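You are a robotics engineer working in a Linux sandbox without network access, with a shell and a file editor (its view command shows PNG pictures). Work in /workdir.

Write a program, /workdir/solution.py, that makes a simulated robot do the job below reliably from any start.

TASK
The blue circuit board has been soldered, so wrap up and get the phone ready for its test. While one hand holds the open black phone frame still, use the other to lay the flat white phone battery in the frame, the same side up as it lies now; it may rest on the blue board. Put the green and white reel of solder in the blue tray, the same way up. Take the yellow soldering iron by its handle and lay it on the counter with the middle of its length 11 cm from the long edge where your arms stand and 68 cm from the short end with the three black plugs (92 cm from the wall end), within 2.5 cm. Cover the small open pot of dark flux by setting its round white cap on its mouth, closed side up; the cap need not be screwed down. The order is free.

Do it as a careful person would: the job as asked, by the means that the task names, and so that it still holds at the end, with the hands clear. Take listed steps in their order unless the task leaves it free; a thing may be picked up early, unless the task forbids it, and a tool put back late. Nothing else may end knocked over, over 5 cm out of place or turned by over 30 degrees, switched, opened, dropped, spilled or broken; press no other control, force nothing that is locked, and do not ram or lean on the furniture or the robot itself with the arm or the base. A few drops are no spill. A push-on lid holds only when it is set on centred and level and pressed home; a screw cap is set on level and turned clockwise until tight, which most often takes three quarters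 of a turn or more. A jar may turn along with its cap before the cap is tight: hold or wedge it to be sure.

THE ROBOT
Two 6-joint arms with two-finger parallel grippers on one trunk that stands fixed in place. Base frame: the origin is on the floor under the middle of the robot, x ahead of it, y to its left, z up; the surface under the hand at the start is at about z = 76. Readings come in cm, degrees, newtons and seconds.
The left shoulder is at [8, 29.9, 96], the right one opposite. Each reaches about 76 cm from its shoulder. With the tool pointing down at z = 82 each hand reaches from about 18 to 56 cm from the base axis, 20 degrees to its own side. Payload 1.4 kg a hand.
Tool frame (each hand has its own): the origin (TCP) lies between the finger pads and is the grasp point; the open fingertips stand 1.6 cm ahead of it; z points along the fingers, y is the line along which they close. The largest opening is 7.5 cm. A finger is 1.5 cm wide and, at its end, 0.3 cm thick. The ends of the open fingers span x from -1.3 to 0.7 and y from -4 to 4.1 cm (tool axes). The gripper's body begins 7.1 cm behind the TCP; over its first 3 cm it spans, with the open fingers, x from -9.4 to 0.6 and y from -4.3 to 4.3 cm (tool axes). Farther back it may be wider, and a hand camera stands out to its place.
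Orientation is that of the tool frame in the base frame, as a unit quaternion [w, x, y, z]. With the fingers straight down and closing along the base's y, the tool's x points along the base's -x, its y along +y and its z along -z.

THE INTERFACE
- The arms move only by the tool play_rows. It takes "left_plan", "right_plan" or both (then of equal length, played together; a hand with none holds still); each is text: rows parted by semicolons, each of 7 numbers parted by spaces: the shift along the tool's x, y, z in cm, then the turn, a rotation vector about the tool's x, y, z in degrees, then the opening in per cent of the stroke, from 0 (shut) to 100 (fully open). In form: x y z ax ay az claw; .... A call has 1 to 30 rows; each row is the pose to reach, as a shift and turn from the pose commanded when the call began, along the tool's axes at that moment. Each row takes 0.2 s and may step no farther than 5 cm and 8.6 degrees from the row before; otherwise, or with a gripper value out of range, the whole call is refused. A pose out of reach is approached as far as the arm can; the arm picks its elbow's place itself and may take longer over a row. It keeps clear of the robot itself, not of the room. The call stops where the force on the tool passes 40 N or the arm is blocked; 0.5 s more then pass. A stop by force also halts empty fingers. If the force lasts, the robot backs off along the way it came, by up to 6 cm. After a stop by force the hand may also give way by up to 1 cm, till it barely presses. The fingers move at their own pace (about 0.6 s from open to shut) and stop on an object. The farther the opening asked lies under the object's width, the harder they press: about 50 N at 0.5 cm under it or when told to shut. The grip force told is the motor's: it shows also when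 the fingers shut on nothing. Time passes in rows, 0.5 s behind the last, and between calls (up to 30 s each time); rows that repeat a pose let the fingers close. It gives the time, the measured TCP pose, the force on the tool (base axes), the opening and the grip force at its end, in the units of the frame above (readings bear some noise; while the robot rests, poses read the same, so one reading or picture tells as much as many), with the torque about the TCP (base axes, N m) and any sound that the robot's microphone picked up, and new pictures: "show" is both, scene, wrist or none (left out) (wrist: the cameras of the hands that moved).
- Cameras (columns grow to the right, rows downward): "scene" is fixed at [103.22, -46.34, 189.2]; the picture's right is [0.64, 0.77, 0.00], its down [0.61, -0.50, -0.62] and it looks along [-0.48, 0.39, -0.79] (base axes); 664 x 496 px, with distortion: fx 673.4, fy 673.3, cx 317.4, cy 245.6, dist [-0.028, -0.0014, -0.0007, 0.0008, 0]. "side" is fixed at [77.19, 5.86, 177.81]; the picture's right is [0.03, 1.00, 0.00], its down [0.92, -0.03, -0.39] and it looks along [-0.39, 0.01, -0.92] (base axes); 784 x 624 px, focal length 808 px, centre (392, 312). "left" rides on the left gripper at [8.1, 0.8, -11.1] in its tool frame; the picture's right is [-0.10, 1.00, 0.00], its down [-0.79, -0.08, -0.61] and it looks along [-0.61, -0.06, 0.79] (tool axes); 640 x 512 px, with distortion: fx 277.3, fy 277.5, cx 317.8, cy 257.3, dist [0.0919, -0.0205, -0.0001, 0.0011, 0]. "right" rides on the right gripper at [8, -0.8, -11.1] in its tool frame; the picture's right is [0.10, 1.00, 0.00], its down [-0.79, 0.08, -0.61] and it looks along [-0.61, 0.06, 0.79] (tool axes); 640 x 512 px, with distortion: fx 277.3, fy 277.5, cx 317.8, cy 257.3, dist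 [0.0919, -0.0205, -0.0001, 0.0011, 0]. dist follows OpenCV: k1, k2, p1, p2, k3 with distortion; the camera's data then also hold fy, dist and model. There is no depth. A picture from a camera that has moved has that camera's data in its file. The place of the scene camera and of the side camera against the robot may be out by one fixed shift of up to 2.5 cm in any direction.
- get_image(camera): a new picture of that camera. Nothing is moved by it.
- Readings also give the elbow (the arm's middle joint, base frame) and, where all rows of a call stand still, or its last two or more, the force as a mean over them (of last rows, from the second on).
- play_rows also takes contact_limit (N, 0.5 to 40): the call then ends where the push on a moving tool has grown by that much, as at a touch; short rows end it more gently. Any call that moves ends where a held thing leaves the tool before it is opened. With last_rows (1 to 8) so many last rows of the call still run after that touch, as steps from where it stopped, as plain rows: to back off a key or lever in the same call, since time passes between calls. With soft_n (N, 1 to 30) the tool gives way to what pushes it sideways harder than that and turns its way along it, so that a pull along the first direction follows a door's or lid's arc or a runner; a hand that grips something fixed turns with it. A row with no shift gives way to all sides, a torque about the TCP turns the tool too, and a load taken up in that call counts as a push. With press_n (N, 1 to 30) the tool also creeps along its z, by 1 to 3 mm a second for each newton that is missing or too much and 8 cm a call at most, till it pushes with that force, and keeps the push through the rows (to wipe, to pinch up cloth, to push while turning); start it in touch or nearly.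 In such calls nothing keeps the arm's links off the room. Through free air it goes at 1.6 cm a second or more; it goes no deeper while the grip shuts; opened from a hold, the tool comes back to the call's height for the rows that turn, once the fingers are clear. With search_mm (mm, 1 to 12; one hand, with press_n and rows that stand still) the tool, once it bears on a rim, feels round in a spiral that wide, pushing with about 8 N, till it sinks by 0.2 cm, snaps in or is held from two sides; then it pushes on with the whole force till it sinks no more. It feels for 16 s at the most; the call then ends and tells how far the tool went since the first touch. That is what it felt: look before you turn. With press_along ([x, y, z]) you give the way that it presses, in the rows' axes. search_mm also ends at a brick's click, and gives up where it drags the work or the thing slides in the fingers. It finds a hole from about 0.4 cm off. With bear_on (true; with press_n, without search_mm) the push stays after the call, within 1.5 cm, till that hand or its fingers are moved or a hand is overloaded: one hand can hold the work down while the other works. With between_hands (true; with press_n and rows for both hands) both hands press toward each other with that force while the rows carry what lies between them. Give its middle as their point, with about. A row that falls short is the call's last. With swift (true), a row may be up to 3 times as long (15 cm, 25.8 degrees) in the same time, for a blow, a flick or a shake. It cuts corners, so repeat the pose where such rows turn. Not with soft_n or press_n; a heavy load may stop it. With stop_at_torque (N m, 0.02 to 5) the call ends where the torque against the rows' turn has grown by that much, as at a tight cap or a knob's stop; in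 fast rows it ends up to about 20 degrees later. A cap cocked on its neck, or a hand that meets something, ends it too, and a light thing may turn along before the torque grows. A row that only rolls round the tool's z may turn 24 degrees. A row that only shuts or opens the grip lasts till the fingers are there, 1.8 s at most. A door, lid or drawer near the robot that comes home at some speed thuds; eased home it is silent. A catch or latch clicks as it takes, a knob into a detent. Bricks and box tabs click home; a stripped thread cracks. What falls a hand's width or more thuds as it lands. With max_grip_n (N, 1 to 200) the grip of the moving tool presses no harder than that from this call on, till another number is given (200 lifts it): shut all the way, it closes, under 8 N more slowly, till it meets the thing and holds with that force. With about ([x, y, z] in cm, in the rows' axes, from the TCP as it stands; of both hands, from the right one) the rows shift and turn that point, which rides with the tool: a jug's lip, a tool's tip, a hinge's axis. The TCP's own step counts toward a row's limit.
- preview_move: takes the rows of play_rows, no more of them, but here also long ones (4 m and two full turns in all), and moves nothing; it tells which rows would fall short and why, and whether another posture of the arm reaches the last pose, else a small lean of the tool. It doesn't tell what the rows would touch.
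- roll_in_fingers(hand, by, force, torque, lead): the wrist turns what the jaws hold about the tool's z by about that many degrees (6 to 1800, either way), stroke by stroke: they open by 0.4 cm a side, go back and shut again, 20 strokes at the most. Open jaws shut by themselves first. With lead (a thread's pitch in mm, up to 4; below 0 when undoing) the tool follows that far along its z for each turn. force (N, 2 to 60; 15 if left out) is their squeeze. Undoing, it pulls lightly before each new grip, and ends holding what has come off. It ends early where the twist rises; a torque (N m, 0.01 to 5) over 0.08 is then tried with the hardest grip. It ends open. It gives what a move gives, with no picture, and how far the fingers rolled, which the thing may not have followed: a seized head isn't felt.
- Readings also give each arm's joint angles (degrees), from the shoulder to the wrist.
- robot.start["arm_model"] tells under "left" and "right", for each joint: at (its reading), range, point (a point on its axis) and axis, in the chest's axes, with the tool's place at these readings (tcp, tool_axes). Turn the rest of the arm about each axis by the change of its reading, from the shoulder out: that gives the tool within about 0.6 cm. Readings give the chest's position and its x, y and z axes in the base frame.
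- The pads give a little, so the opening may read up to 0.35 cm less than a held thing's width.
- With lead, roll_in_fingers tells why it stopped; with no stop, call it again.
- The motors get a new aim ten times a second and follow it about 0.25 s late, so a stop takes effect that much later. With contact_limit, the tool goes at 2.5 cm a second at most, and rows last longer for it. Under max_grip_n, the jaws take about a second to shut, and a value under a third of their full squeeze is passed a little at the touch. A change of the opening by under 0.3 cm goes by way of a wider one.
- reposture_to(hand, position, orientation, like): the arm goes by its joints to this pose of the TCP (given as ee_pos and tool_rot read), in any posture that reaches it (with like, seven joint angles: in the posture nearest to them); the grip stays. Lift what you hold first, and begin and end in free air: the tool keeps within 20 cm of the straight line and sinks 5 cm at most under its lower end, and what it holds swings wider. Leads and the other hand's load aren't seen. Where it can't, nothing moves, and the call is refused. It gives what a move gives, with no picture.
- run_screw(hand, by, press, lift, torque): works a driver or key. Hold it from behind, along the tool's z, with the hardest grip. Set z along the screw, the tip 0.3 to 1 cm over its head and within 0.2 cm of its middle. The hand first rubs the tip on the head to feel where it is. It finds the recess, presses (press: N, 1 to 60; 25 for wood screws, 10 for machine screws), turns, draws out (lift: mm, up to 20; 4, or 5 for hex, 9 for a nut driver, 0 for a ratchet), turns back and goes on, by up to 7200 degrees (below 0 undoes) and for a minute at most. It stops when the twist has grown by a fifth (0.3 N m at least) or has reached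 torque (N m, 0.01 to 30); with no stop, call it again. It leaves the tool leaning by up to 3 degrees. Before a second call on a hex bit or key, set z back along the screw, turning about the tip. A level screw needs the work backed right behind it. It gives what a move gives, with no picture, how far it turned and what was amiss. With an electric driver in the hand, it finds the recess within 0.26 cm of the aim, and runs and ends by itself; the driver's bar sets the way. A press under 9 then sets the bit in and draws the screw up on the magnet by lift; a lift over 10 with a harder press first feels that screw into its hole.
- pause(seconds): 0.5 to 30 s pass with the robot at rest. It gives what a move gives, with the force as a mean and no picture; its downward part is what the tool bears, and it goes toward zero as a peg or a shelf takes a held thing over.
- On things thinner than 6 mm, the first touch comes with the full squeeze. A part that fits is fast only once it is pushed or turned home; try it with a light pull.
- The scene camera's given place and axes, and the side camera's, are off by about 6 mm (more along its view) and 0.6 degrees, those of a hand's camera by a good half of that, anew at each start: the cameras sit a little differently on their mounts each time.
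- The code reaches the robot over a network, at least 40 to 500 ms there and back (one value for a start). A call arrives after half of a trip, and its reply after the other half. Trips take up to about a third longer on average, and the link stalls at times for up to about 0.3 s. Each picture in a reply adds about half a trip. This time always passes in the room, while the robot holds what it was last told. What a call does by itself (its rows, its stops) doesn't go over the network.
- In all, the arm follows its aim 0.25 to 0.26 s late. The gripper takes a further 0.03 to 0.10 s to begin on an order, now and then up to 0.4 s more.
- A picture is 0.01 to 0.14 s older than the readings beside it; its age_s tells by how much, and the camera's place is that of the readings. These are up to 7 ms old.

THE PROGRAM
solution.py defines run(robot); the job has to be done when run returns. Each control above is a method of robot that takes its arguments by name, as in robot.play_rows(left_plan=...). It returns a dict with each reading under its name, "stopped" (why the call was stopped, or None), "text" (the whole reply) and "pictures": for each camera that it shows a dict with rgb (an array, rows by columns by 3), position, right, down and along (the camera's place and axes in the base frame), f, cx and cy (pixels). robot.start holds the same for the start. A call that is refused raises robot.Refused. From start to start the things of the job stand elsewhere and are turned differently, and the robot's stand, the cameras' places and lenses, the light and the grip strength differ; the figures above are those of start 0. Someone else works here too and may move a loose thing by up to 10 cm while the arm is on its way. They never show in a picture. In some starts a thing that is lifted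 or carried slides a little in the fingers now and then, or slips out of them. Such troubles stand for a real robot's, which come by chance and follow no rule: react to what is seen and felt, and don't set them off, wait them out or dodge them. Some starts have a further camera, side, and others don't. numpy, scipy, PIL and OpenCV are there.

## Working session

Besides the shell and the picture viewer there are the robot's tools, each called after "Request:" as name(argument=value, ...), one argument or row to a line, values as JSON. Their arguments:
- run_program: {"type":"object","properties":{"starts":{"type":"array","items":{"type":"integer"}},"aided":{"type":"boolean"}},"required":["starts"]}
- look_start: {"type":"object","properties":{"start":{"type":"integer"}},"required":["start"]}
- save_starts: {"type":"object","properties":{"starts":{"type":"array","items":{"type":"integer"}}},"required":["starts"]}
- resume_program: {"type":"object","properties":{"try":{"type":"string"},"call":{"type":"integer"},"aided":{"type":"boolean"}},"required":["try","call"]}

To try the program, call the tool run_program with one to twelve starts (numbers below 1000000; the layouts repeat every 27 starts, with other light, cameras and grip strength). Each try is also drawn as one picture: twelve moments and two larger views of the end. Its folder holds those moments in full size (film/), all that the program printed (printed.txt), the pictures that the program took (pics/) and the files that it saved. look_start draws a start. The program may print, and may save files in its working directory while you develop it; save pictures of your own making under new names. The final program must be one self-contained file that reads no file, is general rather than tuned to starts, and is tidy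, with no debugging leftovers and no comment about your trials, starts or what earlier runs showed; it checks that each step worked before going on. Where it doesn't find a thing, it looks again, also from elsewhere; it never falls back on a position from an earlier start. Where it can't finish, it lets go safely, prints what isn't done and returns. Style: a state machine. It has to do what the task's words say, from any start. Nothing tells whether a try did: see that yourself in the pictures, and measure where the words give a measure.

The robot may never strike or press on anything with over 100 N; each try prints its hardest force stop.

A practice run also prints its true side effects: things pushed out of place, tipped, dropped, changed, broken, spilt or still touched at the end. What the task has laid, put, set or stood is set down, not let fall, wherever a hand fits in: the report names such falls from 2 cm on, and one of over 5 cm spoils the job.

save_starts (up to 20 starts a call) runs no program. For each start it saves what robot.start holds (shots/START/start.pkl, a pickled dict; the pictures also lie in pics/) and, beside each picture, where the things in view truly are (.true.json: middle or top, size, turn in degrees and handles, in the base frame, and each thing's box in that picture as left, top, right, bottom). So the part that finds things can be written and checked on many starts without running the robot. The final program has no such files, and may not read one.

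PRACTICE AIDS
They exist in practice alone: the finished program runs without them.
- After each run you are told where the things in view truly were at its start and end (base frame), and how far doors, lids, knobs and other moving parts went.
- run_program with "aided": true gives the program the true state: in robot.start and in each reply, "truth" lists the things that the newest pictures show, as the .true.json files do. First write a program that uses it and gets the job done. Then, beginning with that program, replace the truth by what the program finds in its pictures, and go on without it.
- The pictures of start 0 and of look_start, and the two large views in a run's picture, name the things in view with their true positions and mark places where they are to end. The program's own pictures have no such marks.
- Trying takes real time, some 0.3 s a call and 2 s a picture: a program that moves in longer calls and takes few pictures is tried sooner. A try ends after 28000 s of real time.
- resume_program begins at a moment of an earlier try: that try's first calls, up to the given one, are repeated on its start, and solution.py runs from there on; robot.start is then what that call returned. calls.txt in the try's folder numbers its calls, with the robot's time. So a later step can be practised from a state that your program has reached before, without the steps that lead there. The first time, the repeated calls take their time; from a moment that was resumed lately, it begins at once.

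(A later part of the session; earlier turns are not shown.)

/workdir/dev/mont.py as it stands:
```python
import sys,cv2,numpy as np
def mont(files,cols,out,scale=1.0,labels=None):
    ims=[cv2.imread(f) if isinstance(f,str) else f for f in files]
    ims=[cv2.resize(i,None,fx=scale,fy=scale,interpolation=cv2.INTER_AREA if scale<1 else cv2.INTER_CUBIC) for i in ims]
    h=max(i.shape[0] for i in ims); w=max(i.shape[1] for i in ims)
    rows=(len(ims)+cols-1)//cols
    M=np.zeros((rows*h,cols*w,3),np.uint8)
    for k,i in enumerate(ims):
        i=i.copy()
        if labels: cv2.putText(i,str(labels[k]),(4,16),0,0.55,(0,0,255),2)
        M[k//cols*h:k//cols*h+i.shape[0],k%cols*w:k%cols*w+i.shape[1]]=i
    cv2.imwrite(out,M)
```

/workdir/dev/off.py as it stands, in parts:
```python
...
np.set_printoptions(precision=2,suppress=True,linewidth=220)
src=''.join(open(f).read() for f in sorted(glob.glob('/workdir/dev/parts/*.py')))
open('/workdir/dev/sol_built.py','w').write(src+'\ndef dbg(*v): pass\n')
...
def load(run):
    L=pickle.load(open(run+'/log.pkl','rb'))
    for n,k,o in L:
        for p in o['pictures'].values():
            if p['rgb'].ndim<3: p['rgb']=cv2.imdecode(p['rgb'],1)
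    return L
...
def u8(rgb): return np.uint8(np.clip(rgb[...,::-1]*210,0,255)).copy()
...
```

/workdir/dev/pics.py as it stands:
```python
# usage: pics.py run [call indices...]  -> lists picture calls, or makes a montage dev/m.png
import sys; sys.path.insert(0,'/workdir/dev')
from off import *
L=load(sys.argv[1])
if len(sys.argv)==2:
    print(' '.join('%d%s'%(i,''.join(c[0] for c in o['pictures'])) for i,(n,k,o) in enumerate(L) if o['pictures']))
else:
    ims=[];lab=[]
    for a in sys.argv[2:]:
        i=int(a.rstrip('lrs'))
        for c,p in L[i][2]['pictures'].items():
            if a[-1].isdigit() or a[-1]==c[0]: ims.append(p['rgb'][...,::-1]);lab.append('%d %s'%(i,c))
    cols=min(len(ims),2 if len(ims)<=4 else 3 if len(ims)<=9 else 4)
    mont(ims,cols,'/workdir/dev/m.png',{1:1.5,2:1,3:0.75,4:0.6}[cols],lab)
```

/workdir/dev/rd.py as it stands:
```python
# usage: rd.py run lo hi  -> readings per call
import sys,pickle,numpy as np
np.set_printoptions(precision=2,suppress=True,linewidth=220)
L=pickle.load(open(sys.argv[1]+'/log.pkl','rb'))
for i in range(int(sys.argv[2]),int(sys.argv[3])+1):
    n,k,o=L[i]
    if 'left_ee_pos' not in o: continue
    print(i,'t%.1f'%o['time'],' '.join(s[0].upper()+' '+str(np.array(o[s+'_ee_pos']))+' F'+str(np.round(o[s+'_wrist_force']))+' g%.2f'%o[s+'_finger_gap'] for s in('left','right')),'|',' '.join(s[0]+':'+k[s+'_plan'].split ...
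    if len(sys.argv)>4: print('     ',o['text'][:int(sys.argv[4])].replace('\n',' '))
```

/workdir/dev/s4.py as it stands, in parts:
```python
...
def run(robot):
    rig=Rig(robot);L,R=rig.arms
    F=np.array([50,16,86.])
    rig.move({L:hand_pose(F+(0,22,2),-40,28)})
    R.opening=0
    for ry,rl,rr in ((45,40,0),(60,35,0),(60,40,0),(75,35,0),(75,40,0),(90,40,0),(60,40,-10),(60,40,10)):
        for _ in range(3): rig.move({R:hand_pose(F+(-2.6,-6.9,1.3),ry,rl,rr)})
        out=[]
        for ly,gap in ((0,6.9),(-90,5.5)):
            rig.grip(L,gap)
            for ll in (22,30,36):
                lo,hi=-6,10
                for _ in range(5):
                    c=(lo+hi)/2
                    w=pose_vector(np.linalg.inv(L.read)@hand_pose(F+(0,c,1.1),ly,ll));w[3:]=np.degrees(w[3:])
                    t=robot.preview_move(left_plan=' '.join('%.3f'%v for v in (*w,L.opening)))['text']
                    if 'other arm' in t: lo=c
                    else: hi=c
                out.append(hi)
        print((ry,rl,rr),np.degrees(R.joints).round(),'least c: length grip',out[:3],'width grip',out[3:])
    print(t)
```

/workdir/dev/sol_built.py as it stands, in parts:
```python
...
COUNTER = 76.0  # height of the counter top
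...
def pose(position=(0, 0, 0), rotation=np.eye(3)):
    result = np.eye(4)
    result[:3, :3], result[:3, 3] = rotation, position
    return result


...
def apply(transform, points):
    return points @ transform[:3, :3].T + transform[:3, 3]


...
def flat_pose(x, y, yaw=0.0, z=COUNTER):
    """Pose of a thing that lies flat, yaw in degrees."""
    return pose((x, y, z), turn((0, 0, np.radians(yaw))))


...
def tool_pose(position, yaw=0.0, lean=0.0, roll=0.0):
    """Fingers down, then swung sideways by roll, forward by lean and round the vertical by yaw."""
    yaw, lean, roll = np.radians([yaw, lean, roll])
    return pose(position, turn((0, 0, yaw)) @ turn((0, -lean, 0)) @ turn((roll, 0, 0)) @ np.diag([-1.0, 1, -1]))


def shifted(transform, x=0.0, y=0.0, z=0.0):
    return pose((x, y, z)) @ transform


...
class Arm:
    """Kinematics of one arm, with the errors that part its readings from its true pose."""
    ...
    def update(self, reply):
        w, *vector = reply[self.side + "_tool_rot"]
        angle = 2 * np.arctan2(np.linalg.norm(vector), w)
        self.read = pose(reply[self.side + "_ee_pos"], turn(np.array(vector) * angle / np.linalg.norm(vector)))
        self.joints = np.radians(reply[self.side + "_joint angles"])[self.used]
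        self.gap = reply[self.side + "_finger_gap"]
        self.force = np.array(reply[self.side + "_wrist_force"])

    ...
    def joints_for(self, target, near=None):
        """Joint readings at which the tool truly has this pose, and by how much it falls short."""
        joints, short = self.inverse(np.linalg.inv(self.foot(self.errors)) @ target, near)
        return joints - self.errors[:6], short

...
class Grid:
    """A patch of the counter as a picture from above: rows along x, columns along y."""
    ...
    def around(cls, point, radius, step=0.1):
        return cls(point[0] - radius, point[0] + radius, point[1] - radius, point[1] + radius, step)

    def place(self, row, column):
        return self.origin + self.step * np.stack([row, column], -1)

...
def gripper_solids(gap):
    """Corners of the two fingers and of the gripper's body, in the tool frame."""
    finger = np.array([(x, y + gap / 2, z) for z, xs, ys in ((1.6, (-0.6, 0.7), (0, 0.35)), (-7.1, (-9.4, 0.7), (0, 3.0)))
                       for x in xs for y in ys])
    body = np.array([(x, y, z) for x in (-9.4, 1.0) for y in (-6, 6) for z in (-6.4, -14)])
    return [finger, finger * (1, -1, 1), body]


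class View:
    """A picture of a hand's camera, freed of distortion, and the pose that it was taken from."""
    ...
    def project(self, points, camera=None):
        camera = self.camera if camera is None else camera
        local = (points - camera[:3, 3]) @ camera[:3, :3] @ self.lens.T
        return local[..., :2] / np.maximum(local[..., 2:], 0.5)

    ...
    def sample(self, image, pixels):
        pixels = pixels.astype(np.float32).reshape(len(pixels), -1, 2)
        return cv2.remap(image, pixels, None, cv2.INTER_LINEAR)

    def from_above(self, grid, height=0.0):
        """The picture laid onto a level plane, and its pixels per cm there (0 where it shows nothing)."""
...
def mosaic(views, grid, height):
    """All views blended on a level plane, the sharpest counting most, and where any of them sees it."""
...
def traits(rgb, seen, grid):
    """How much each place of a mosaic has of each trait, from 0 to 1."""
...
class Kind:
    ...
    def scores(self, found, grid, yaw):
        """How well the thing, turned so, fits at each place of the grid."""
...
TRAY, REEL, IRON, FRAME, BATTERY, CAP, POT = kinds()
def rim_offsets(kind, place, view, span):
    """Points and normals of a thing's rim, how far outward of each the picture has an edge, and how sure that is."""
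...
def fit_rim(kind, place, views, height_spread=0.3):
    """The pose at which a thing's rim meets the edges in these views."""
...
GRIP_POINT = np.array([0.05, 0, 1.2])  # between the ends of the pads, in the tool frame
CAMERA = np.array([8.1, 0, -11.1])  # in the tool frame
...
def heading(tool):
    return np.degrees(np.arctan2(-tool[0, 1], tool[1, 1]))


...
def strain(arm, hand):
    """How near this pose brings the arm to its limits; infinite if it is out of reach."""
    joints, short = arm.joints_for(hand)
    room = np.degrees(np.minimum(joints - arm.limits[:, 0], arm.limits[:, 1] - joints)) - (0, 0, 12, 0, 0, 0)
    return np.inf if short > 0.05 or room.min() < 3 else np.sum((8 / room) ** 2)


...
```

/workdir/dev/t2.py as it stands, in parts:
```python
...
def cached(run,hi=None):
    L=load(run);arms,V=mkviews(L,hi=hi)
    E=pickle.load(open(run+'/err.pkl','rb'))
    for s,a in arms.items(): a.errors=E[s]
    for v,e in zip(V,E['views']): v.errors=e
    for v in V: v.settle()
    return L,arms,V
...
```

```bash
cd /workdir; cat >> dev/off.py <<'EOF'
import re,ast
def replay(run,hi=None):
    """arms with the calibration of the run; returns L, arms, view(i,side), goto(i)"""
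    L=load(run);arms={s:Arm(s,L[0][2]) for s in('left','right')}
    m=re.findall(r'errors (\[.*?\]) (\[.*?\])',open(run+'/printed.txt').read())[-1]
    for a,e in zip(arms.values(),m): a.errors=np.array(ast.literal_eval(e))
    def goto(i):
        for a in arms.values(): a.update(L[i][2])
    def view(i,side=None):
        goto(i);c=[c for c in L[i][2]['pictures'] if c in arms and (side is None or c[0]==side[0])][0]
        v=View(arms[c],L[i][2]['pictures'][c]);v.i=i;return v
    return L,arms,view,goto
EOF
cat > dev/h1.py <<'EOF'
import sys; sys.path.insert(0,'/workdir/dev')
from off import *
def solids(gap,w):
    f=gripper_solids(gap)[:2]
    body=np.array([(x,y,z) for x in(-9.4,0.6) for y in(-w,w) for z in(-7.1,-10.1)])
    return f+[body]
def pts(sol):
    P=[]
    for s in sol:
        for a in s:
            for b in s: P+=list(a+(b-a)*np.linspace(0,1,12)[:,None])
    return np.array(P)
for run,calls in (('runs/010_start0',(314,315,316,376,380,441)),('runs/010_start1',(121,125,185,189,248,252,312,316))):
    L,arms,view,goto=replay(run)
    for i in calls:
        goto(i);l,r=arms.values()
        out=[]
        for w in(4.3,5,6):
            P=apply(np.linalg.inv(l.tool)@r.tool,pts(solids(r.gap,w)));Q=np.c_[P,np.ones(len(P))]
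            d=np.min([(Q@ConvexHull(s).equations.T).max(1) for s in solids(l.gap,w)],0)
            out.append((round(d.min(),2),P[d.argmin()].round(1).tolist()))
        print(i,l.force,'head %.0f %.0f'%(heading(l.tool),heading(r.tool)),out)
EOF
python3 dev/h1.py; ls runs/010_start1/film
```

```text
314 [-2.9 -1.4 -0.1] head -90 44 [(np.float64(5.53), [-14.9, -2.8, -2.5]), (np.float64(5.08), [-14.5, -3.3, -2.7]), (np.float64(4.43), [-13.8, -4.0, -3.0])]
315 [-2.2  8.6  1.1] head -89 44 [(np.float64(0.41), [-9.7, -3.9, -6.7]), (np.float64(-0.06), [-7.8, -3.5, -5.6]), (np.float64(-0.68), [-7.1, -4.1, -5.9])]
316 [ 0.  11.5  2.6] head -89 43 [(np.float64(0.37), [-9.7, -3.8, -6.7]), (np.float64(-0.11), [-7.7, -3.4, -5.6]), (np.float64(-0.73), [-7.0, -4.1, -5.9])]
376 [-3.3  4.9 -0.9] head -10 48 [(np.float64(0.04), [0.4, -6.1, -6.8]), (np.float64(-0.11), [0.5, -4.9, -9.5]), (np.float64(-0.67), [-0.3, -5.3, -8.9])]
380 [ 3.1  8.2 -8.7] head -10 48 [(np.float64(-0.2), [0.0, -4.1, -9.7]), (np.float64(-0.59), [-0.4, -4.4, -9.5]), (np.float64(-1.0), [-1.2, -5.0, -9.1])]
441 [ 6.3  7.  -0.3] head -100 49 [(np.float64(0.48), [-8.7, -4.4, -5.7]), (np.float64(0.14), [-8.4, -5.0, -5.9]), (np.float64(0.18), [-8.4, -4.9, -5.9])]
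121 [-5.6  5.4  1.1] head -89 45 [(np.float64(-0.3), [-7.1, -3.0, -5.3]), (np.float64(-0.77), [-6.7, -3.5, -5.5]), (np.float64(-0.71), [-6.8, -3.4, -5.5])]
125 [-2.6 14.7  5.1] head -89 44 [(np.float64(-0.57), [-6.9, -3.0, -5.4]), (np.float64(-1.05), [-6.5, -3.4, -5.7]), (np.float64(-0.99), [-6.5, -3.4, -5.6])]
185 [-3.   6.9  2.7] head -94 40 [(np.float64(-0.59), [-7.8, -2.8, -6.3]), (np.float64(-0.88), [-7.0, -3.1, -6.2]), (np.float64(-1.16), [-5.8, -3.5, -5.9])]
189 [-3.9  7.3  1.2] head -94 40 [(np.float64(-0.58), [-7.8, -2.8, -6.3]), (np.float64(-0.87), [-7.0, -3.1, -6.2]), (np.float64(-1.17), [-5.7, -3.5, -5.9])]
248 [-7.7  7.8  1.2] head -96 38 [(np.float64(-0.58), [-7.9, -2.9, -6.5]), (np.float64(-0.83), [-6.9, -3.0, -6.1]), (np.float64(-1.22), [-5.7, -3.4, -5.9])]
252 [-4.9  7.1  1.6] head -96 38 [(np.float64(-0.61), [-7.9, -2.8, -6.5]), (np.float64(-0.81), [-6.9, -3.0, -6.1]), (np.float64(-1.2), [-5.7, -3.4, -5.9])]
312 [-8.2  8.   0.8] head -98 36 [(np.float64(-0.46), [-7.6, -2.7, -6.0]), (np.float64(-0.9), [-7.0, -3.1, -6.0]), (np.float64(-1.25), [-5.8, -3.5, -5.8])]
316 [-0.9 10.3  4.8] head -98 35 [(np.float64(-0.59), [-7.6, -2.8, -6.4]), (np.float64(-0.87), [-6.8, -3.1, -6.2]), (np.float64(-1.16), [-5.4, -3.4, -5.8])]
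00_0s.png
01_46s.png
02_75s.png
03_99s.png
04_125s.png
05_157s.png
06_213s.png
07_268s.png
08_336s.png
09_419s.png
10_557s.png
11_674s.png
```

```bash
cd /workdir; cat > dev/c2.py <<'EOF'
import sys; sys.path.insert(0,'/workdir/dev')
from off import *
orig=View.counter_colour
def cc(self):
    self.cc=orig(self);return self.cc
View.counter_colour=cc
for run in('runs/010_start0','runs/010_start1'):
    L,arms,view,goto=replay(run)
    for side in 'lr':
        print(run,side,end=': ')
        n=0
        for i,(_,k,o) in enumerate(L):
            if i and (i<90 or 271<i<316 or 645<i<660) and any(c[0]==side for c in o['pictures']):
                v=view(i,side);print(i,v.cc.astype(int).tolist(),end=' ')
        print()
EOF
python3 dev/c2.py | tr -d ',' 
```

```text
runs/010_start0 l: 1 [228 233 226] 2 [227 232 225] 3 [215 219 212] 4 [228 233 225] 5 [238 243 238] 6 [241 246 239] 7 [247 253 247] 8 [245 250 243] 10 [235 240 234] 11 [236 242 235] 12 [234 239 233] 13 [244 250 242] 15 [220 224 217] 24 [198 201 194] 27 [204 209 202] 44 [235 240 234] 45 [233 238 232] 273 [230 234 228] 274 [231 236 229] 275 [249 254 248] 276 [251 254 249] 278 [210 211 202] 292 [217 222 215] 315 [215 221 214] 647 [249 254 248] 648 [242 247 240] 649 [225 231 224] 650 [239 244 238] 651 [215 219 212] 652 [255 255 255] 654 [210 215 208] 
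runs/010_start0 r: 1 [216 207 198] 2 [217 209 199] 3 [192 184 176] 4 [200 192 183] 5 [216 208 199] 6 [199 192 183] 7 [175 169 168] 8 [196 189 181] 47 [217 208 199] 48 [205 198 189] 49 [209 201 192] 50 [198 191 182] 52 [206 199 190] 62 [199 192 184] 65 [165 158 151] 84 [202 194 186] 85 [201 194 186] 86 [195 188 179] 87 [205 198 188] 89 [220 212 203] 297 [215 206 196] 
runs/010_start1 l: 1 [200 192 188] 2 [201 194 190] 3 [187 182 177] 4 [200 194 190] 5 [187 180 177] 6 [208 201 197] 7 [219 211 207] 8 [204 197 193] 10 [194 188 184] 11 [196 189 185] 13 [194 188 183] 22 [198 190 185] 25 [194 189 185] 42 [203 196 192] 43 [203 196 192] 82 [216 209 204] 83 [186 180 177] 84 [208 201 196] 85 [221 214 209] 87 [190 185 180] 272 [205 198 194] 273 [200 194 190] 274 [221 214 210] 275 [189 183 179] 277 [217 211 207] 291 [196 190 186] 312 [196 189 186] 
runs/010_start1 r: 1 [179 190 189] 2 [186 198 197] 3 [195 207 206] 4 [186 197 196] 5 [180 191 190] 6 [196 208 208] 7 [172 183 186] 8 [175 186 188] 45 [190 201 200] 46 [192 204 202] 47 [190 202 200] 48 [178 189 187] 50 [165 175 174] 59 [178 189 188] 62 [156 166 166] 79 [184 195 193] 80 [184 196 195] 295 [175 186 185] 
```

```bash
cd /workdir; cat > dev/c3.py <<'EOF'
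import sys; sys.path.insert(0,'/workdir/dev')
from off import *
L,arms,view,goto=replay('runs/010_start0')
v=view(65);g=Grid.around((46.8,-11.6),13,0.06)
rgb,seen=mosaic([v],g,0.8);f=traits(rgb,seen,g)
ims=[u8(rgb*seen[...,None]),u8(np.dstack([f['blue']]*3))]
for idx,c,h in (((647,648),(56.9,33.4),5.15),((651,652),(59,39),0.95)):
    V=[view(i) for i in idx];g=Grid.around(c,8,16/433)
    for w in V: ims.append(u8(w.from_above(g,h)[0]))
mont(ims,3,'dev/m.png',0.9)
EOF
python3 dev/c3.py
```

```text
(no output)
```

View /workdir/dev/m.png

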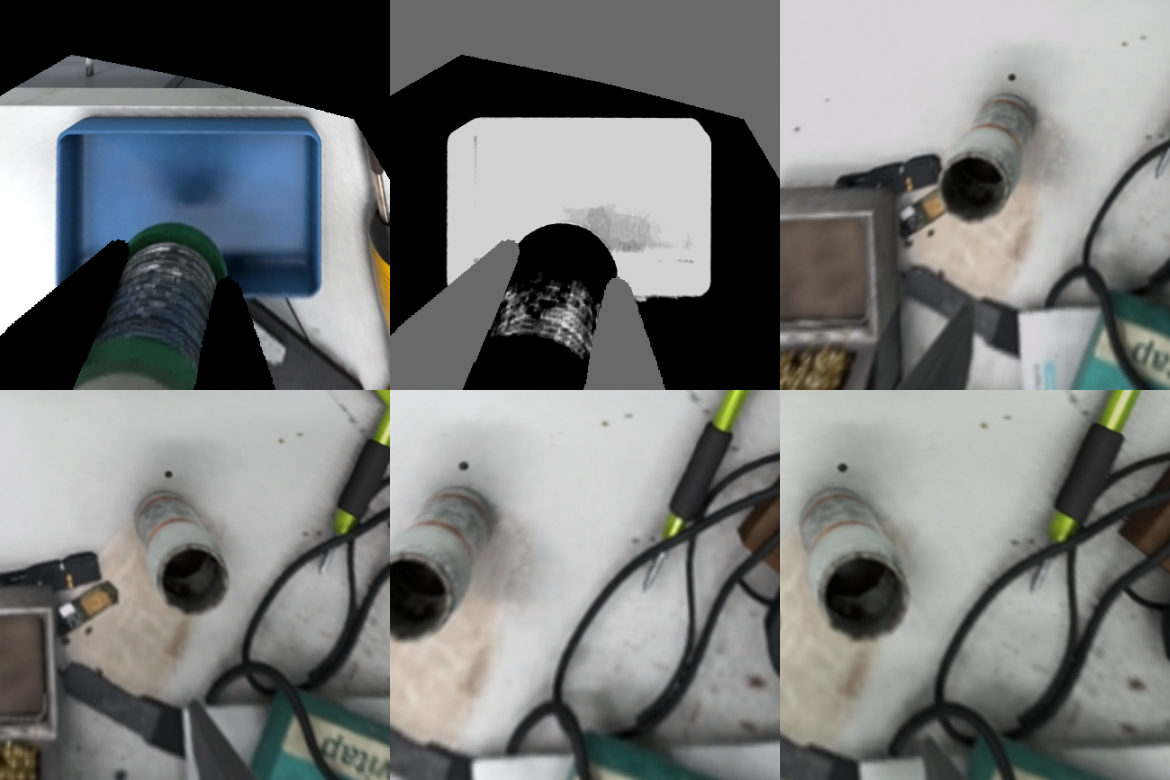

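```bash
cd /workdir; cat > dev/c3.py <<'EOF'
import sys; sys.path.insert(0,'/workdir/dev')
from off import *
L,arms,view,goto=replay('runs/010_start0')
ims=[]
for idx,c,h in (((10,11),(59,10),1.1),((12,13),(59,10),1.1),((15,),(59,10),1.1),((44,45),(52,1),1.1),((297,),(50.9,18.8),0.35),((273,274),(50.9,18.8),0.35)):
    V=[view(i) for i in idx];g=Grid.around(c,17 if h>1 else 11,(34 if h>1 else 22)/420)
    rgb,seen=mosaic(V,g,h);ims.append(u8(rgb*seen[...,None]))
mont(ims,3,'dev/m.png',0.9)
EOF
python3 dev/c3.py; python3 dev/pics.py runs/007_start0; cat dev/t2.py | head -30
```

```text
0srls 1rl 2rl 3rl 4rl 5rl 6rl 7rl 8rl 10l 11l 17l 18l 19l 28l 29l 30l 33r 34r 40r 41r 42r 51r 52r 53r 55l 56l 65l 66l 68r 69r 76r 77l 1678l 1679l 1680l 1684l 1685l 1692l 1693l 1694l 1705l 1706l 1707l 1708l
from off import *
def calib(arms,V,verbose=False):
    G={s:[v for v in V if v.arm is a] for s,a in arms.items()}
    for s,a in arms.items():
        t=time.time();ok=calibrate(a,G[s]);E=np.array([v.errors for v in G[s]])
        if verbose: print('  ',s[0],ok,'%.1fs n %d med %.2fmm in %d'%(time.time()-t,a.dbg[0],a.dbg[1]*10,a.dbg[2]),np.degrees(a.errors[:6]),a.errors[6:9],np.degrees(a.errors[9:12]),a.errors[12:15],np.degrees(a.errors[15:]),a.dbg[3])
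    e=arms['right'].errors[6:8].copy();join(arms['right'],G['right'],G['left'])
    if verbose: print('   join',arms['right'].errors[6:8]-e)
def cached(run,hi=None):
    L=load(run);arms,V=mkviews(L,hi=hi)
    E=pickle.load(open(run+'/err.pkl','rb'))
    for s,a in arms.items(): a.errors=E[s]
    for v,e in zip(V,E['views']): v.errors=e
    for v in V: v.settle()
    return L,arms,V
if __name__=='__main__':
  for run in sys.argv[1:]:
    L=load(run);arms,V=mkviews(L);print(run);calib(arms,V,True)
    pickle.dump({'views':[v.errors for v in V],**{s:a.errors for s,a in arms.items()}},open(run+'/err.pkl','wb'))
```

View /workdir/dev/m.png

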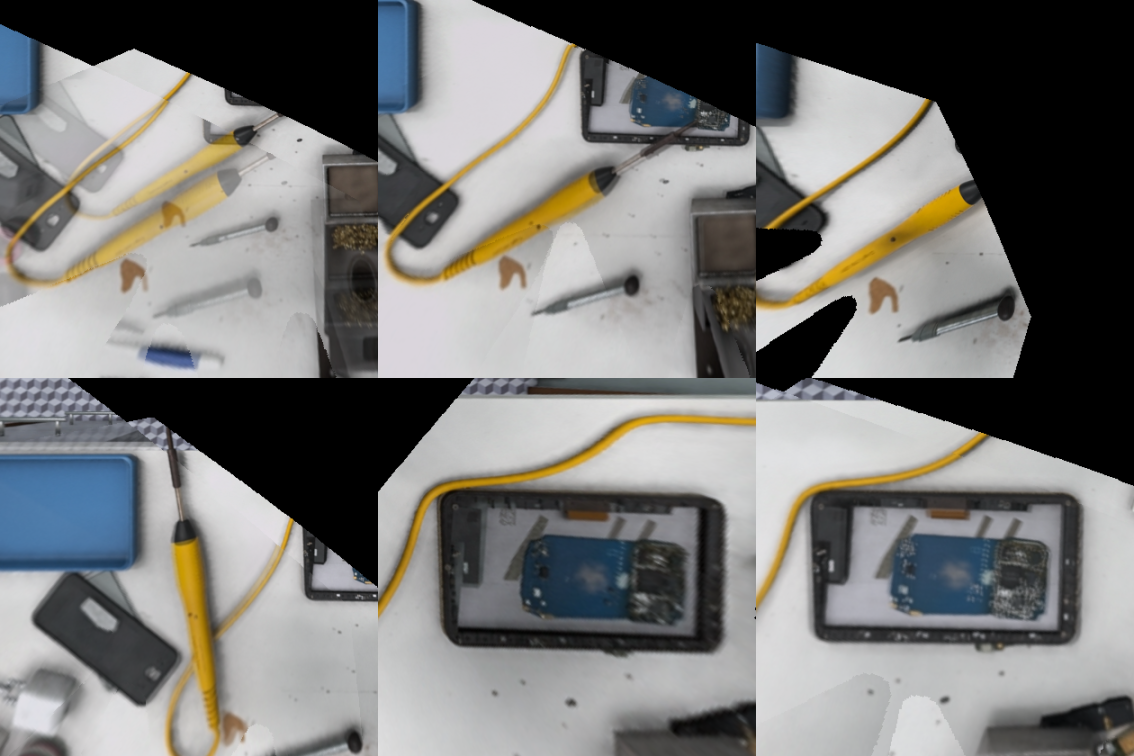

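```bash
cd /workdir; python3 dev/rd.py runs/010_start0 8 13 | cut -c1-200; python3 - <<'EOF'
import sys; sys.path.insert(0,'/workdir/dev')
from off import *
L,arms,view,goto=replay('runs/010_start0')
for i in (10,11,12,13):
    o=L[i][2];p=o['pictures']['left'];print(i,len(L[i][1]['left_plan'].split(';')),o['left_joint angles'],p['age_s'],[l for l in o['text'].split('\n') if 'reach' in l or 'short' in l])
g=Grid.around((59,10),17,0.08)
mont([u8(view(i).from_above(g,0)[0]) for i in (10,11,12)],3,'dev/m.png',0.9)
EOF
```

```text
8 t20.0 L [40.91 13.19 95.26] F[ 4. -2.  0.] g7.49 R [ 37.88 -48.33  97.61] F[ 6. -4.  3.] g7.50 | l: 10.919 -3.226 -10.293 -5.211 23.807 -23.917 100.000 r: 9.719 3.129 -4.948 -1.009 9.055 -10.596 100
9 t45.9 L [40.85 13.16 95.29] F[ 4. -2.  1.] g7.49 R [ 34.39 -34.48  96.79] F[0. 0. 1.] g7.50 | r: 6.730 12.866 1.239 1.260 -1.957 -16.596 100.000
10 t47.7 L [57.01 17.1  89.01] F[ 4. -1.  0.] g7.49 R [ 34.39 -34.47  96.79] F[ 3. -1.  1.] g7.50 | l: -16.363 4.310 5.609 5.012 -17.088 19.183 100.000
11 t49.4 L [53.68  6.28 91.14] F[ 4. -2.  1.] g7.49 R [ 34.38 -34.47  96.78] F[ 3. -0.  1.] g7.50 | l: -0.297 -11.489 -0.433 -0.531 -1.682 0.395 100.000
12 t53.2 L [55.35 18.72 89.1 ] F[ 4. -0.  1.] g7.49 R [ 34.38 -34.46  96.78] F[ 3. -1.  2.] g7.50 | l: 3.506 11.917 0.722 -0.367 7.053 -0.789 100.000
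13 t54.8 L [50.67  7.36 88.7 ] F[-4.  2. -1.] g7.49 R [ 34.37 -34.46  96.78] F[ 2. -0.  1.] g7.50 | l: 0.344 -12.124 0.188 0.563 0.531 0.252 100.000
10 5 [13.6, 65.3, 0.0, 24.0, 75.2, 86.7, -5.8] 0.084 []
11 4 [26.1, 59.1, 0.0, 31.7, 69.3, 90.2, 5.5] 0.091 []
12 4 [12.7, 58.9, 0.0, 36.1, 72.1, 87.9, -6.5] 0.099 []
13 4 [26.2, 57.3, 0.0, 39.9, 70.6, 89.6, 6.1] 0.109 []
```

View /workdir/dev/m.png

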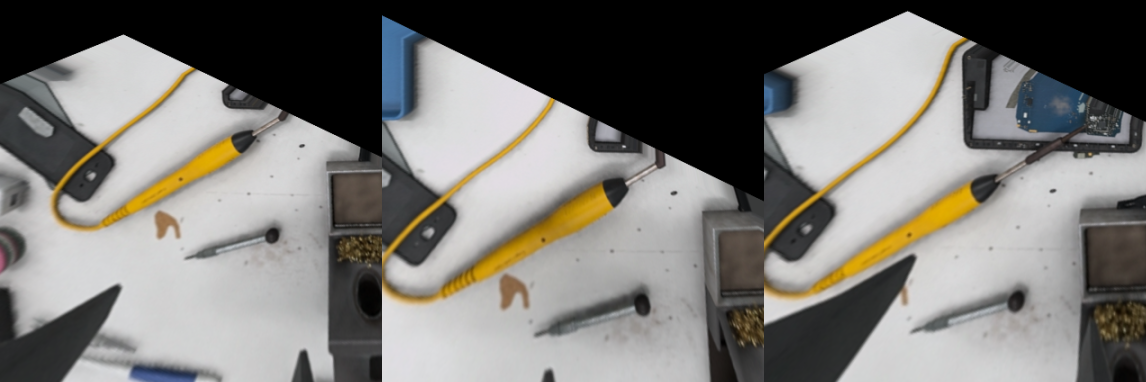

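```bash
cd /workdir; ls runs/007_start0 runs/006_start0; cat dev/c1.py | head -20; cat > dev/s1.py <<'EOF'
import sys; sys.path.insert(0,'/workdir/dev')
from t2 import *
def support(kind,place,views):
    out=[]
    for v in views:
        pts,nor,off,w=rim_offsets(kind,place,v,0.06)
        px=v.project(pts);vis=v.sample(np.float32(v.clear),px[:,None])[:,0]>0.99
        if vis.mean()>0.6: out.append(((w>2)&(np.abs(off)<0.08))[vis].mean())
    return np.array(out)
def cands(kind,views,centre,radius,base,n=3):
    grid=Grid.around(centre,radius+kind.reach,kind.step)
    f=traits(*mosaic(views,grid,base+kind.level),grid);s=kind.scores(f,grid,0)*(np.hypot(grid.x-centre[0],grid.y-centre[1])<=radius)
    for _ in range(n):
        p=grid.place(*np.unravel_index(s.argmax(),s.shape));sc=s.max()
        if sc<=0.02: break
        s=s*(np.hypot(grid.x-p[0],grid.y-p[1])>1.5)
        pl=fit_rim(kind,flat_pose(*p,0,COUNTER+base),views);su=support(kind,pl,views)
        print('    %s %.2f'%(kind.name,sc),pl[:3,3],'support %.2f'%(su.mean() if len(su) else 0),su)
for run in sorted(glob.glob('runs/006_*')):
    L,arms,V=cached(run,9);print(run)
    W=[v for v in V if v.arm.side=='left']
    cands(CAP,W,(53,25),28,0);cands(POT,W,(53,25),28,0,2)
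L,arms,view,goto=replay('runs/010_start0')
for idx in((647,648),(651,652),(275,276)):
    W=[view(i) for i in idx];print(idx);cands(CAP,W,(52,40),13,0,2);cands(CAP,W,(56.9,33.4),1.2,4.2,1);cands(POT,W,(56.9,33.4),13,0,2)
EOF
python3 dev/s1.py
```

```text
runs/006_start0:
calls.txt
err.pkl
film.png
log.pkl
printed.txt
solution.py

runs/007_start0:
calls.txt
film.png
log.pkl
printed.txt
solution.py
# how far are the close-up views from the survey calibration?
import sys; sys.path.insert(0,'/workdir/dev')
from t2 import *
run=sys.argv[1]
L=load(run);arms,V=mkviews(L,hi=9);calib(arms,V,True)
_,W=mkviews(L,lo=9,arms=arms)
def register(view,tex,verbose=True):
    view.errors=np.zeros(6);view.settle();cam0=view.camera.copy()
    for match,tols in ((Texture.recognise,(1.5,0.6,0.3)),(Texture.track,(0.4,0.2,0.1)),(Texture.track,(0.1,0.06))):
        a=Texture(view);R=[];C=[];Pl=[]
        if len(a.corners)==0: return None
        for b in tex:
            h,t=match(a,b)
            if len(h)>=8: R.append(np.stack([a.rays(h),b.rays(t)],1));C+= [b.view.camera]*len(h);Pl.append(a.at(a.pale,h))
        if not R: continue
        R=np.concatenate(R);C=np.array(C);Pl=np.concatenate(Pl)
        sp=np.r_[[0.6]*3,np.radians([1.2]*3)]
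        def f(e):
            return mark_misses(np.stack([np.broadcast_to(cam0@small_pose(e),C.shape),C],1),R)
        for tol in np.repeat(tols,3):
runs/006_start0
    cap 0.84 [45.94 44.55 76.  ] support 0.92 [1.   1.   0.77]
    cap 0.59 [67.59 36.05 76.11] support 0.24 [0.29 0.3  0.18 0.09 0.41 0.14]
    cap 0.58 [60.94 40.9  75.86] support 0.29 [0.36 0.41 0.12 0.34 0.21]
    pot 0.92 [56.88 33.34 76.07] support 0.69 [0.64 0.84 0.77 0.5  0.95 0.64 0.52]
    pot 0.42 [59.77  0.02 75.99] support 0.11 [0.07 0.   0.25]
runs/006_start1
    cap 0.85 [39.52 38.93 75.98] support 0.96 [1.   0.89 1.  ]
    cap 0.64 [54.48 35.77 75.92] support 0.30 [0.25 0.34 0.54 0.16 0.3  0.29 0.21]
    cap 0.56 [61.36 30.21 75.86] support 0.35 [0.39 0.41 0.43 0.28 0.3  0.29]
    pot 0.89 [53.5  30.79 76.02] support 0.79 [0.77 0.93 0.8  0.66 0.93 0.89 0.58]
    pot 0.38 [49.9   9.37 75.97] support 0.19 [0.23 0.   0.   0.2  0.54 0.18]
runs/006_start10
    cap 0.81 [50.51 38.52 75.98] support 0.97 [0.88 1.   1.   1.  ]
    cap 0.62 [65.33 34.68 76.02] support 0.24 [0.16 0.41 0.27 0.18 0.2  0.21]
    cap 0.60 [71.96 29.82 75.99] support 0.21 [0.27 0.25 0.27 0.12 0.15]
    pot 0.72 [64.41 28.11 76.02] support 0.73 [0.57 0.59 0.89 0.82 0.8 ]
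    pot 0.50 [59.04  8.44 75.97] support 0.19 [0.11 0.   0.43 0.   0.2  0.43 0.14]
runs/006_start5
    cap 0.85 [43.93 44.3  75.98] support 0.90 [1.   1.   0.66 0.96]
    cap 0.59 [58.96 40.63 75.86] support 0.33 [0.55 0.41 0.12 0.3  0.23]
    cap 0.56 [65.81 35.77 75.94] support 0.31 [0.36 0.39 0.3  0.12 0.34 0.36]
    pot 0.89 [49.85 35.62 75.98] support 0.63 [0.55 0.7  0.84 0.68 0.39]
    pot 0.42 [53.66 13.73 75.98] support 0.25 [0.05 0.55 0.   0.34 0.48 0.11]
runs/006_start7
    cap 0.84 [45.49 44.27 75.99] support 0.88 [1.   1.   0.65]
    cap 0.62 [67.08 35.67 76.1 ] support 0.26 [0.3  0.3  0.36 0.14 0.34 0.12]
    cap 0.61 [60.26 40.74 76.01] support 0.18 [0.07 0.32 0.02 0.41 0.07]
    pot 0.86 [55.95 37.19 75.92] support 0.80 [0.91 0.89 0.86 0.68 0.77 0.7 ]
    pot 0.43 [59.16 -0.22 76.  ] support 0.05 [0.02 0.   0.11]
runs/006_start8
    cap 0.80 [49.76 44.76 75.97] support 0.99 [0.97 1.   1.   1.  ]
    cap 0.56 [71.24 36.47 76.1 ] support 0.20 [0.16 0.3  0.11 0.32 0.11]
    cap 0.56 [64.01 41.79 75.9 ] support 0.25 [0.25 0.25 0.27 0.16 0.39 0.23 0.21]
    pot 0.89 [61.12 35.98 76.07] support 0.80 [0.73 0.82 0.91 0.59 0.82 0.95]
    pot 0.49 [58.73 14.   75.9 ] support 0.22 [0.07 0.45 0.   0.3  0.3  0.23]
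(647, 648)
    cap 0.60 [60.7  40.89 76.03] support 0.36 [0.39 0.32]
    cap 0.45 [51.17 47.39 75.93] support 0.43 [0.43]
    cap 0.17 [57.99 33.59 80.41] support 0.19 [0.27 0.11]
    pot 0.90 [56.71 33.32 76.34] support 0.85 [0.93 0.77]
    pot 0.30 [66.81 31.35 76.  ] support 0.43 [0.43]
(651, 652)
    cap 0.61 [60.63 41.23 75.98] support 0.34 [0.23 0.45]
    cap 0.48 [51.82 47.26 75.98] support 0.46 [0.46]
    cap 0.07 [58.12 33.85 80.33] support 0.23 [0.29 0.18]
    pot 0.91 [56.87 33.43 76.12] support 0.84 [0.95 0.73]
    pot 0.31 [67.34 32.33 76.01] support 0.43 [0.43]
(275, 276)
    cap 0.82 [45.85 44.48 76.04] support 1.00 [1. 1.]
    cap 0.56 [60.6  40.85 75.99] support 0.36 [0.36]
    pot 0.30 [56.15 26.83 76.07] support 0.30 [0.2  0.41]
    pot 0.29 [61.7  31.83 75.99] support 0.18 [0.18]
```

```bash
cd /workdir; cat > dev/h2.py <<'EOF'
import sys,json; sys.path.insert(0,'/workdir/dev')
from off import *
import itertools
L=load('runs/006_start0');A={s:Arm(s,L[0][2]) for s in('left','right')}
def solids(gap):
    f=gripper_solids(gap)[:2]
    body=np.array([(x,y,z) for x in(-9.4,0.6) for y,z in((-5,-7.1),(5,-7.1),(-5.5,-14),(5.5,-14))])
    camera = CAMERA + [(x, y, z) for x, z in ((1.7, 1.3), (3.1, -0.5), (-1.7, -1.3), (-0.3, -3.1)) for y in (-3, 3)]
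    return f+[body,camera]
def pts(sol):
    return np.concatenate([(s[:,None,None]+(s[None,:,None]-s[:,None,None])*np.linspace(0.1,1,6)[:,None]).reshape(-1,3) for s in sol])
def hp(point,yaw,lean,roll=0):
    hand=tool_pose(point,yaw,lean,roll)@pose(-GRIP_POINT);return shifted(hand,z=point[2]-apply(hand,np.array([0.6,0,1.6]))[2])
def clear(hand,gap,P,sol=None):
    Q=np.c_[apply(np.linalg.inv(hand),P),np.ones(len(P))]
    return min((Q@ConvexHull(s).equations.T).max(1).min() for s in sol or solids(gap))
PR=pts(solids(0))
res=[]
for yaw,lean,roll in itertools.product((0,15,30,45,60,75,90),(10,20,28,35),(0,15,25,35)):
    st=[]
    for fx,fy in((44.5,13.5),(44.5,23.5),(54.5,13.5),(54.5,23.5)):
        st.append(strain(A['right'],hp(np.array([fx-1.5,fy-7,76.7]),yaw,lean,roll)))
    h=hp(np.array([-1.5,-7,0.7]),yaw,lean,roll)
    low=min(apply(h,s)[:,2].min() for s in solids(0)[2:]);lowf=min(apply(h,s[4:])[:,2].min() for s in solids(0)[:2])
    iron=np.array([(1.5+t*np.cos(.17),-17.5+t*np.sin(.17),2.2 if t>-3.6 else 1.3) for t in np.arange(-13.5,13.6,1)])
    ci=clear(h,0,iron)
    cl=[clear(hp(np.array([0,b,0.4]),hy,ll),g,apply(h,PR)) for b,hy,ll,g in((1.6,-90,26,5.7),(1.6,-90,35,5.7),(1.6,0,26,7.5),(2.4,0,26,7.5))]
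    if max(st)<3 and ci>1.5 and min(low,lowf)>1.5: res.append((min(cl[0],cl[2]),yaw,lean,roll,np.array(st),round(low,1),round(lowf,1),round(ci,1),np.array(cl)))
for r in sorted(res,key=lambda r:-r[0])[:22]: print(*r[1:])
F=[]
for s in range(27):
    for f in glob.glob('shots/%d/pics/*scene.true.json'%s)+glob.glob('shots/%d/*scene.true.json'%s):
        for t in json.load(open(f)):
            if t['name']=='phone frame': F.append(t['centre'][:2]+[t['yaw']])
print(np.array(F).min(0),np.array(F).max(0),len(F))
EOF
python3 dev/h2.py
```

```text
0 35 35 [0.07 0.06 0.06 0.1 ] 1.7 5.1 3.1 [3.42 4.65 2.23 2.48]
0 28 35 [0.06 0.06 0.07 0.16] 3.1 5.4 3.4 [3.35 4.59 2.22 2.46]
0 35 25 [0.06 0.06 0.06 0.14] 2.8 6.1 4.5 [2.14 3.36 1.81 1.9 ]
15 35 25 [0.06 0.06 0.07 0.23] 2.8 6.1 2.6 [2.09 3.55 1.44 2.02]Traceback (most recent call last):
  File "/workdir/dev/h2.py", line 34, in <module>
    if t['name']=='phone frame': F.append(t['centre'][:2]+[t['yaw']])
       ~^^^^^^^^
TypeError: string indices must be integers, not 'str'
```

```bash
cd /workdir; cat > dev/h3.py <<'EOF'
import sys,json; sys.path.insert(0,'/workdir/dev')
from off import *
import itertools
L=load('runs/006_start0');A={s:Arm(s,L[0][2]) for s in('left','right')}
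def hp(point,yaw,lean,roll=0):
    hand=tool_pose(point,yaw,lean,roll)@pose(-GRIP_POINT);return shifted(hand,z=point[2]-apply(hand,np.array([0.6,0,1.6]))[2])
T={}
for s in range(27):
    for f in glob.glob('shots/%d/**/*scene.true.json'%s,recursive=True):
        d=json.load(open(f));d=d if isinstance(d,list) else [v for v in d.values() if isinstance(v,list)][0]
        T[s]={t['name']:t for t in d if 'centre' in t}
for s,t in T.items(): print(s,*['%s %s %s'%(n.split()[-1][:4],t[n]['centre'][:2],t[n]['yaw']) for n in('phone frame','yellow soldering iron') if n in t],end=' | ' if s%3<2 else '\n')
for (x,y) in((68.3,5.1),(69.3,5.1)):
  for off in(0.8,-1):
    p=apply(flat_pose(x,y,121),np.array([off,0,0.6]))
    for lean in(30,34,38):
        print((x,y),off,lean,end=': ')
        for roll in(0,10,15,20):
            j,sh=A['left'].joints_for(hp(p,-59,lean,roll));print('r%d elbow %.0f short %.1f'%(roll,np.degrees(j[2]),sh),end='; ')
        print()
print(np.degrees(A['left'].limits).tolist())
for y in(-4,6):
  for x in(46,56):
    p=np.array([x,y,76.6]);print(x,y,[(lean,roll,round(np.degrees(A['left'].joints_for(hp(p,10,lean,roll))[0][2]))) for lean in(30,36) for roll in(-10,0,10,20)])
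EOF
python3 dev/h3.py
```

```text
0 fram [49.5, 18.5] -92.0 iron [58.3, 10.1] 121.0 | 1 fram [44.5, 13.5] -92.0 iron [53.3, 5.1] 121.0 | 2 fram [49.5, 13.5] -92.0 iron [58.3, 5.1] 121.0
3 fram [54.5, 13.5] -92.0 iron [63.3, 5.1] 121.0 | 4 fram [54.5, 18.5] -92.0 iron [63.3, 10.1] 121.0 | 5 fram [49.5, 18.5] -92.0 iron [58.3, 10.1] 121.0
6 fram [44.5, 13.5] -92.0 iron [53.3, 5.1] 121.0 | 7 fram [49.5, 18.4] -92.0 iron [58.3, 10.1] 121.0 | 8 fram [54.5, 18.5] -92.0 iron [63.3, 10.1] 121.0
9 fram [49.5, 13.5] -92.0 iron [58.3, 5.1] 121.0 | 10 fram [54.5, 13.5] -92.0 iron [63.3, 5.1] 121.0 | 11 fram [54.5, 13.5] -92.0 iron [63.3, 5.1] 121.0
12 fram [54.5, 13.5] -92.0 iron [63.3, 5.1] 121.0 | 13 fram [49.5, 13.5] -92.0 iron [58.3, 5.1] 121.0 | 14 fram [54.5, 13.5] -92.0 iron [63.3, 5.1] 121.0
15 fram [49.5, 13.5] -92.0 iron [58.3, 5.1] 121.0 | 16 fram [49.5, 13.5] -92.0 iron [58.3, 5.1] 121.0 | 17 fram [49.5, 18.5] -92.0 iron [58.3, 10.1] 121.0
18 fram [54.5, 13.5] -92.0 iron [63.3, 5.1] 121.0 | 19 fram [44.5, 18.5] -92.0 iron [53.3, 10.1] 121.0 | 20 fram [54.5, 13.5] -92.0 iron [63.3, 5.1] 121.0
21 fram [49.5, 13.5] -92.0 iron [58.3, 5.1] 121.0 | 22 fram [44.5, 13.5] -92.0 iron [53.3, 5.1] 121.0 | 23 fram [49.5, 13.5] -92.0 iron [58.3, 5.1] 121.0
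24 fram [49.5, 13.5] -92.0 iron [58.3, 5.1] 121.0 | 25 fram [44.5, 13.5] -92.0 iron [53.3, 5.1] 121.0 | 26 fram [49.5, 13.5] -92.0 iron [58.3, 5.1] 121.0
(68.3, 5.1) 0.8 30: r0 elbow 2 short 6.4; r10 elbow 2 short 3.9; r15 elbow 2 short 2.8; r20 elbow 2 short 0.9; 
(68.3, 5.1) 0.8 34: r0 elbow 2 short 5.1; r10 elbow 3 short 2.7; r15 elbow 18 short 10.2; r20 elbow 14 short 0.1; 
(68.3, 5.1) 0.8 38: r0 elbow 2 short 3.9; r10 elbow 17 short 8.7; r15 elbow 24 short 0.0; r20 elbow 38 short 0.0; 
(68.3, 5.1) -1 30: r0 elbow 41 short 6.0; r10 elbow 2 short 5.2; r15 elbow 2 short 4.2; r20 elbow 3 short 3.3; 
(68.3, 5.1) -1 34: r0 elbow 2 short 6.3; r10 elbow 2 short 3.9; r15 elbow 4 short 3.0; r20 elbow 2 short 2.0; 
(68.3, 5.1) -1 38: r0 elbow 2 short 5.1; r10 elbow 6 short 2.9; r15 elbow 3 short 1.2; r20 elbow 9 short 0.2; 
(69.3, 5.1) 0.8 30: r0 elbow 41 short 5.7; r10 elbow 2 short 4.8; r15 elbow 2 short 3.7; r20 elbow 2 short 2.7; 
(69.3, 5.1) 0.8 34: r0 elbow 2 short 6.0; r10 elbow 2 short 3.5; r15 elbow 3 short 2.5; r20 elbow 26 short 3.2; 
(69.3, 5.1) 0.8 38: r0 elbow 2 short 4.8; r10 elbow 6 short 2.5; r15 elbow 20 short 4.2; r20 elbow 25 short 0.0; 
(69.3, 5.1) -1 30: r0 elbow 41 short 6.7; r10 elbow 2 short 6.1; r15 elbow 2 short 5.1; r20 elbow 2 short 4.1; 
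(69.3, 5.1) -1 34: r0 elbow 42 short 5.3; r10 elbow 2 short 4.8; r15 elbow 2 short 3.8; r20 elbow 5 short 3.0; 
(69.3, 5.1) -1 38: r0 elbow 2 short 6.0; r10 elbow 2 short 3.6; r15 elbow 7 short 2.9; r20 elbow 4 short 1.6; 
[[-148.0, 173.0], [-88.0, 118.00000000000001], [2.0, 175.0], [-88.0, 88.0], [2.0, 178.0], [-118.00000000000001, 118.00000000000001]]
46 -4 [(30, -10, 85), (30, 0, 70), (30, 10, 48), (30, 20, 2), (36, -10, 91), (36, 0, 77), (36, 10, 57), (36, 20, 19)]
56 -4 [(30, -10, 47), (30, 0, 24), (30, 10, 31), (30, 20, 31), (36, -10, 59), (36, 0, 34), (36, 10, 34), (36, 20, 31)]
46 6 [(30, -10, 106), (30, 0, 97), (30, 10, 85), (30, 20, 69), (36, -10, 112), (36, 0, 103), (36, 10, 91), (36, 20, 76)]
56 6 [(30, -10, 76), (30, 0, 64), (30, 10, 45), (30, 20, 31), (36, -10, 84), (36, 0, 74), (36, 10, 58), (36, 20, 25)]
```

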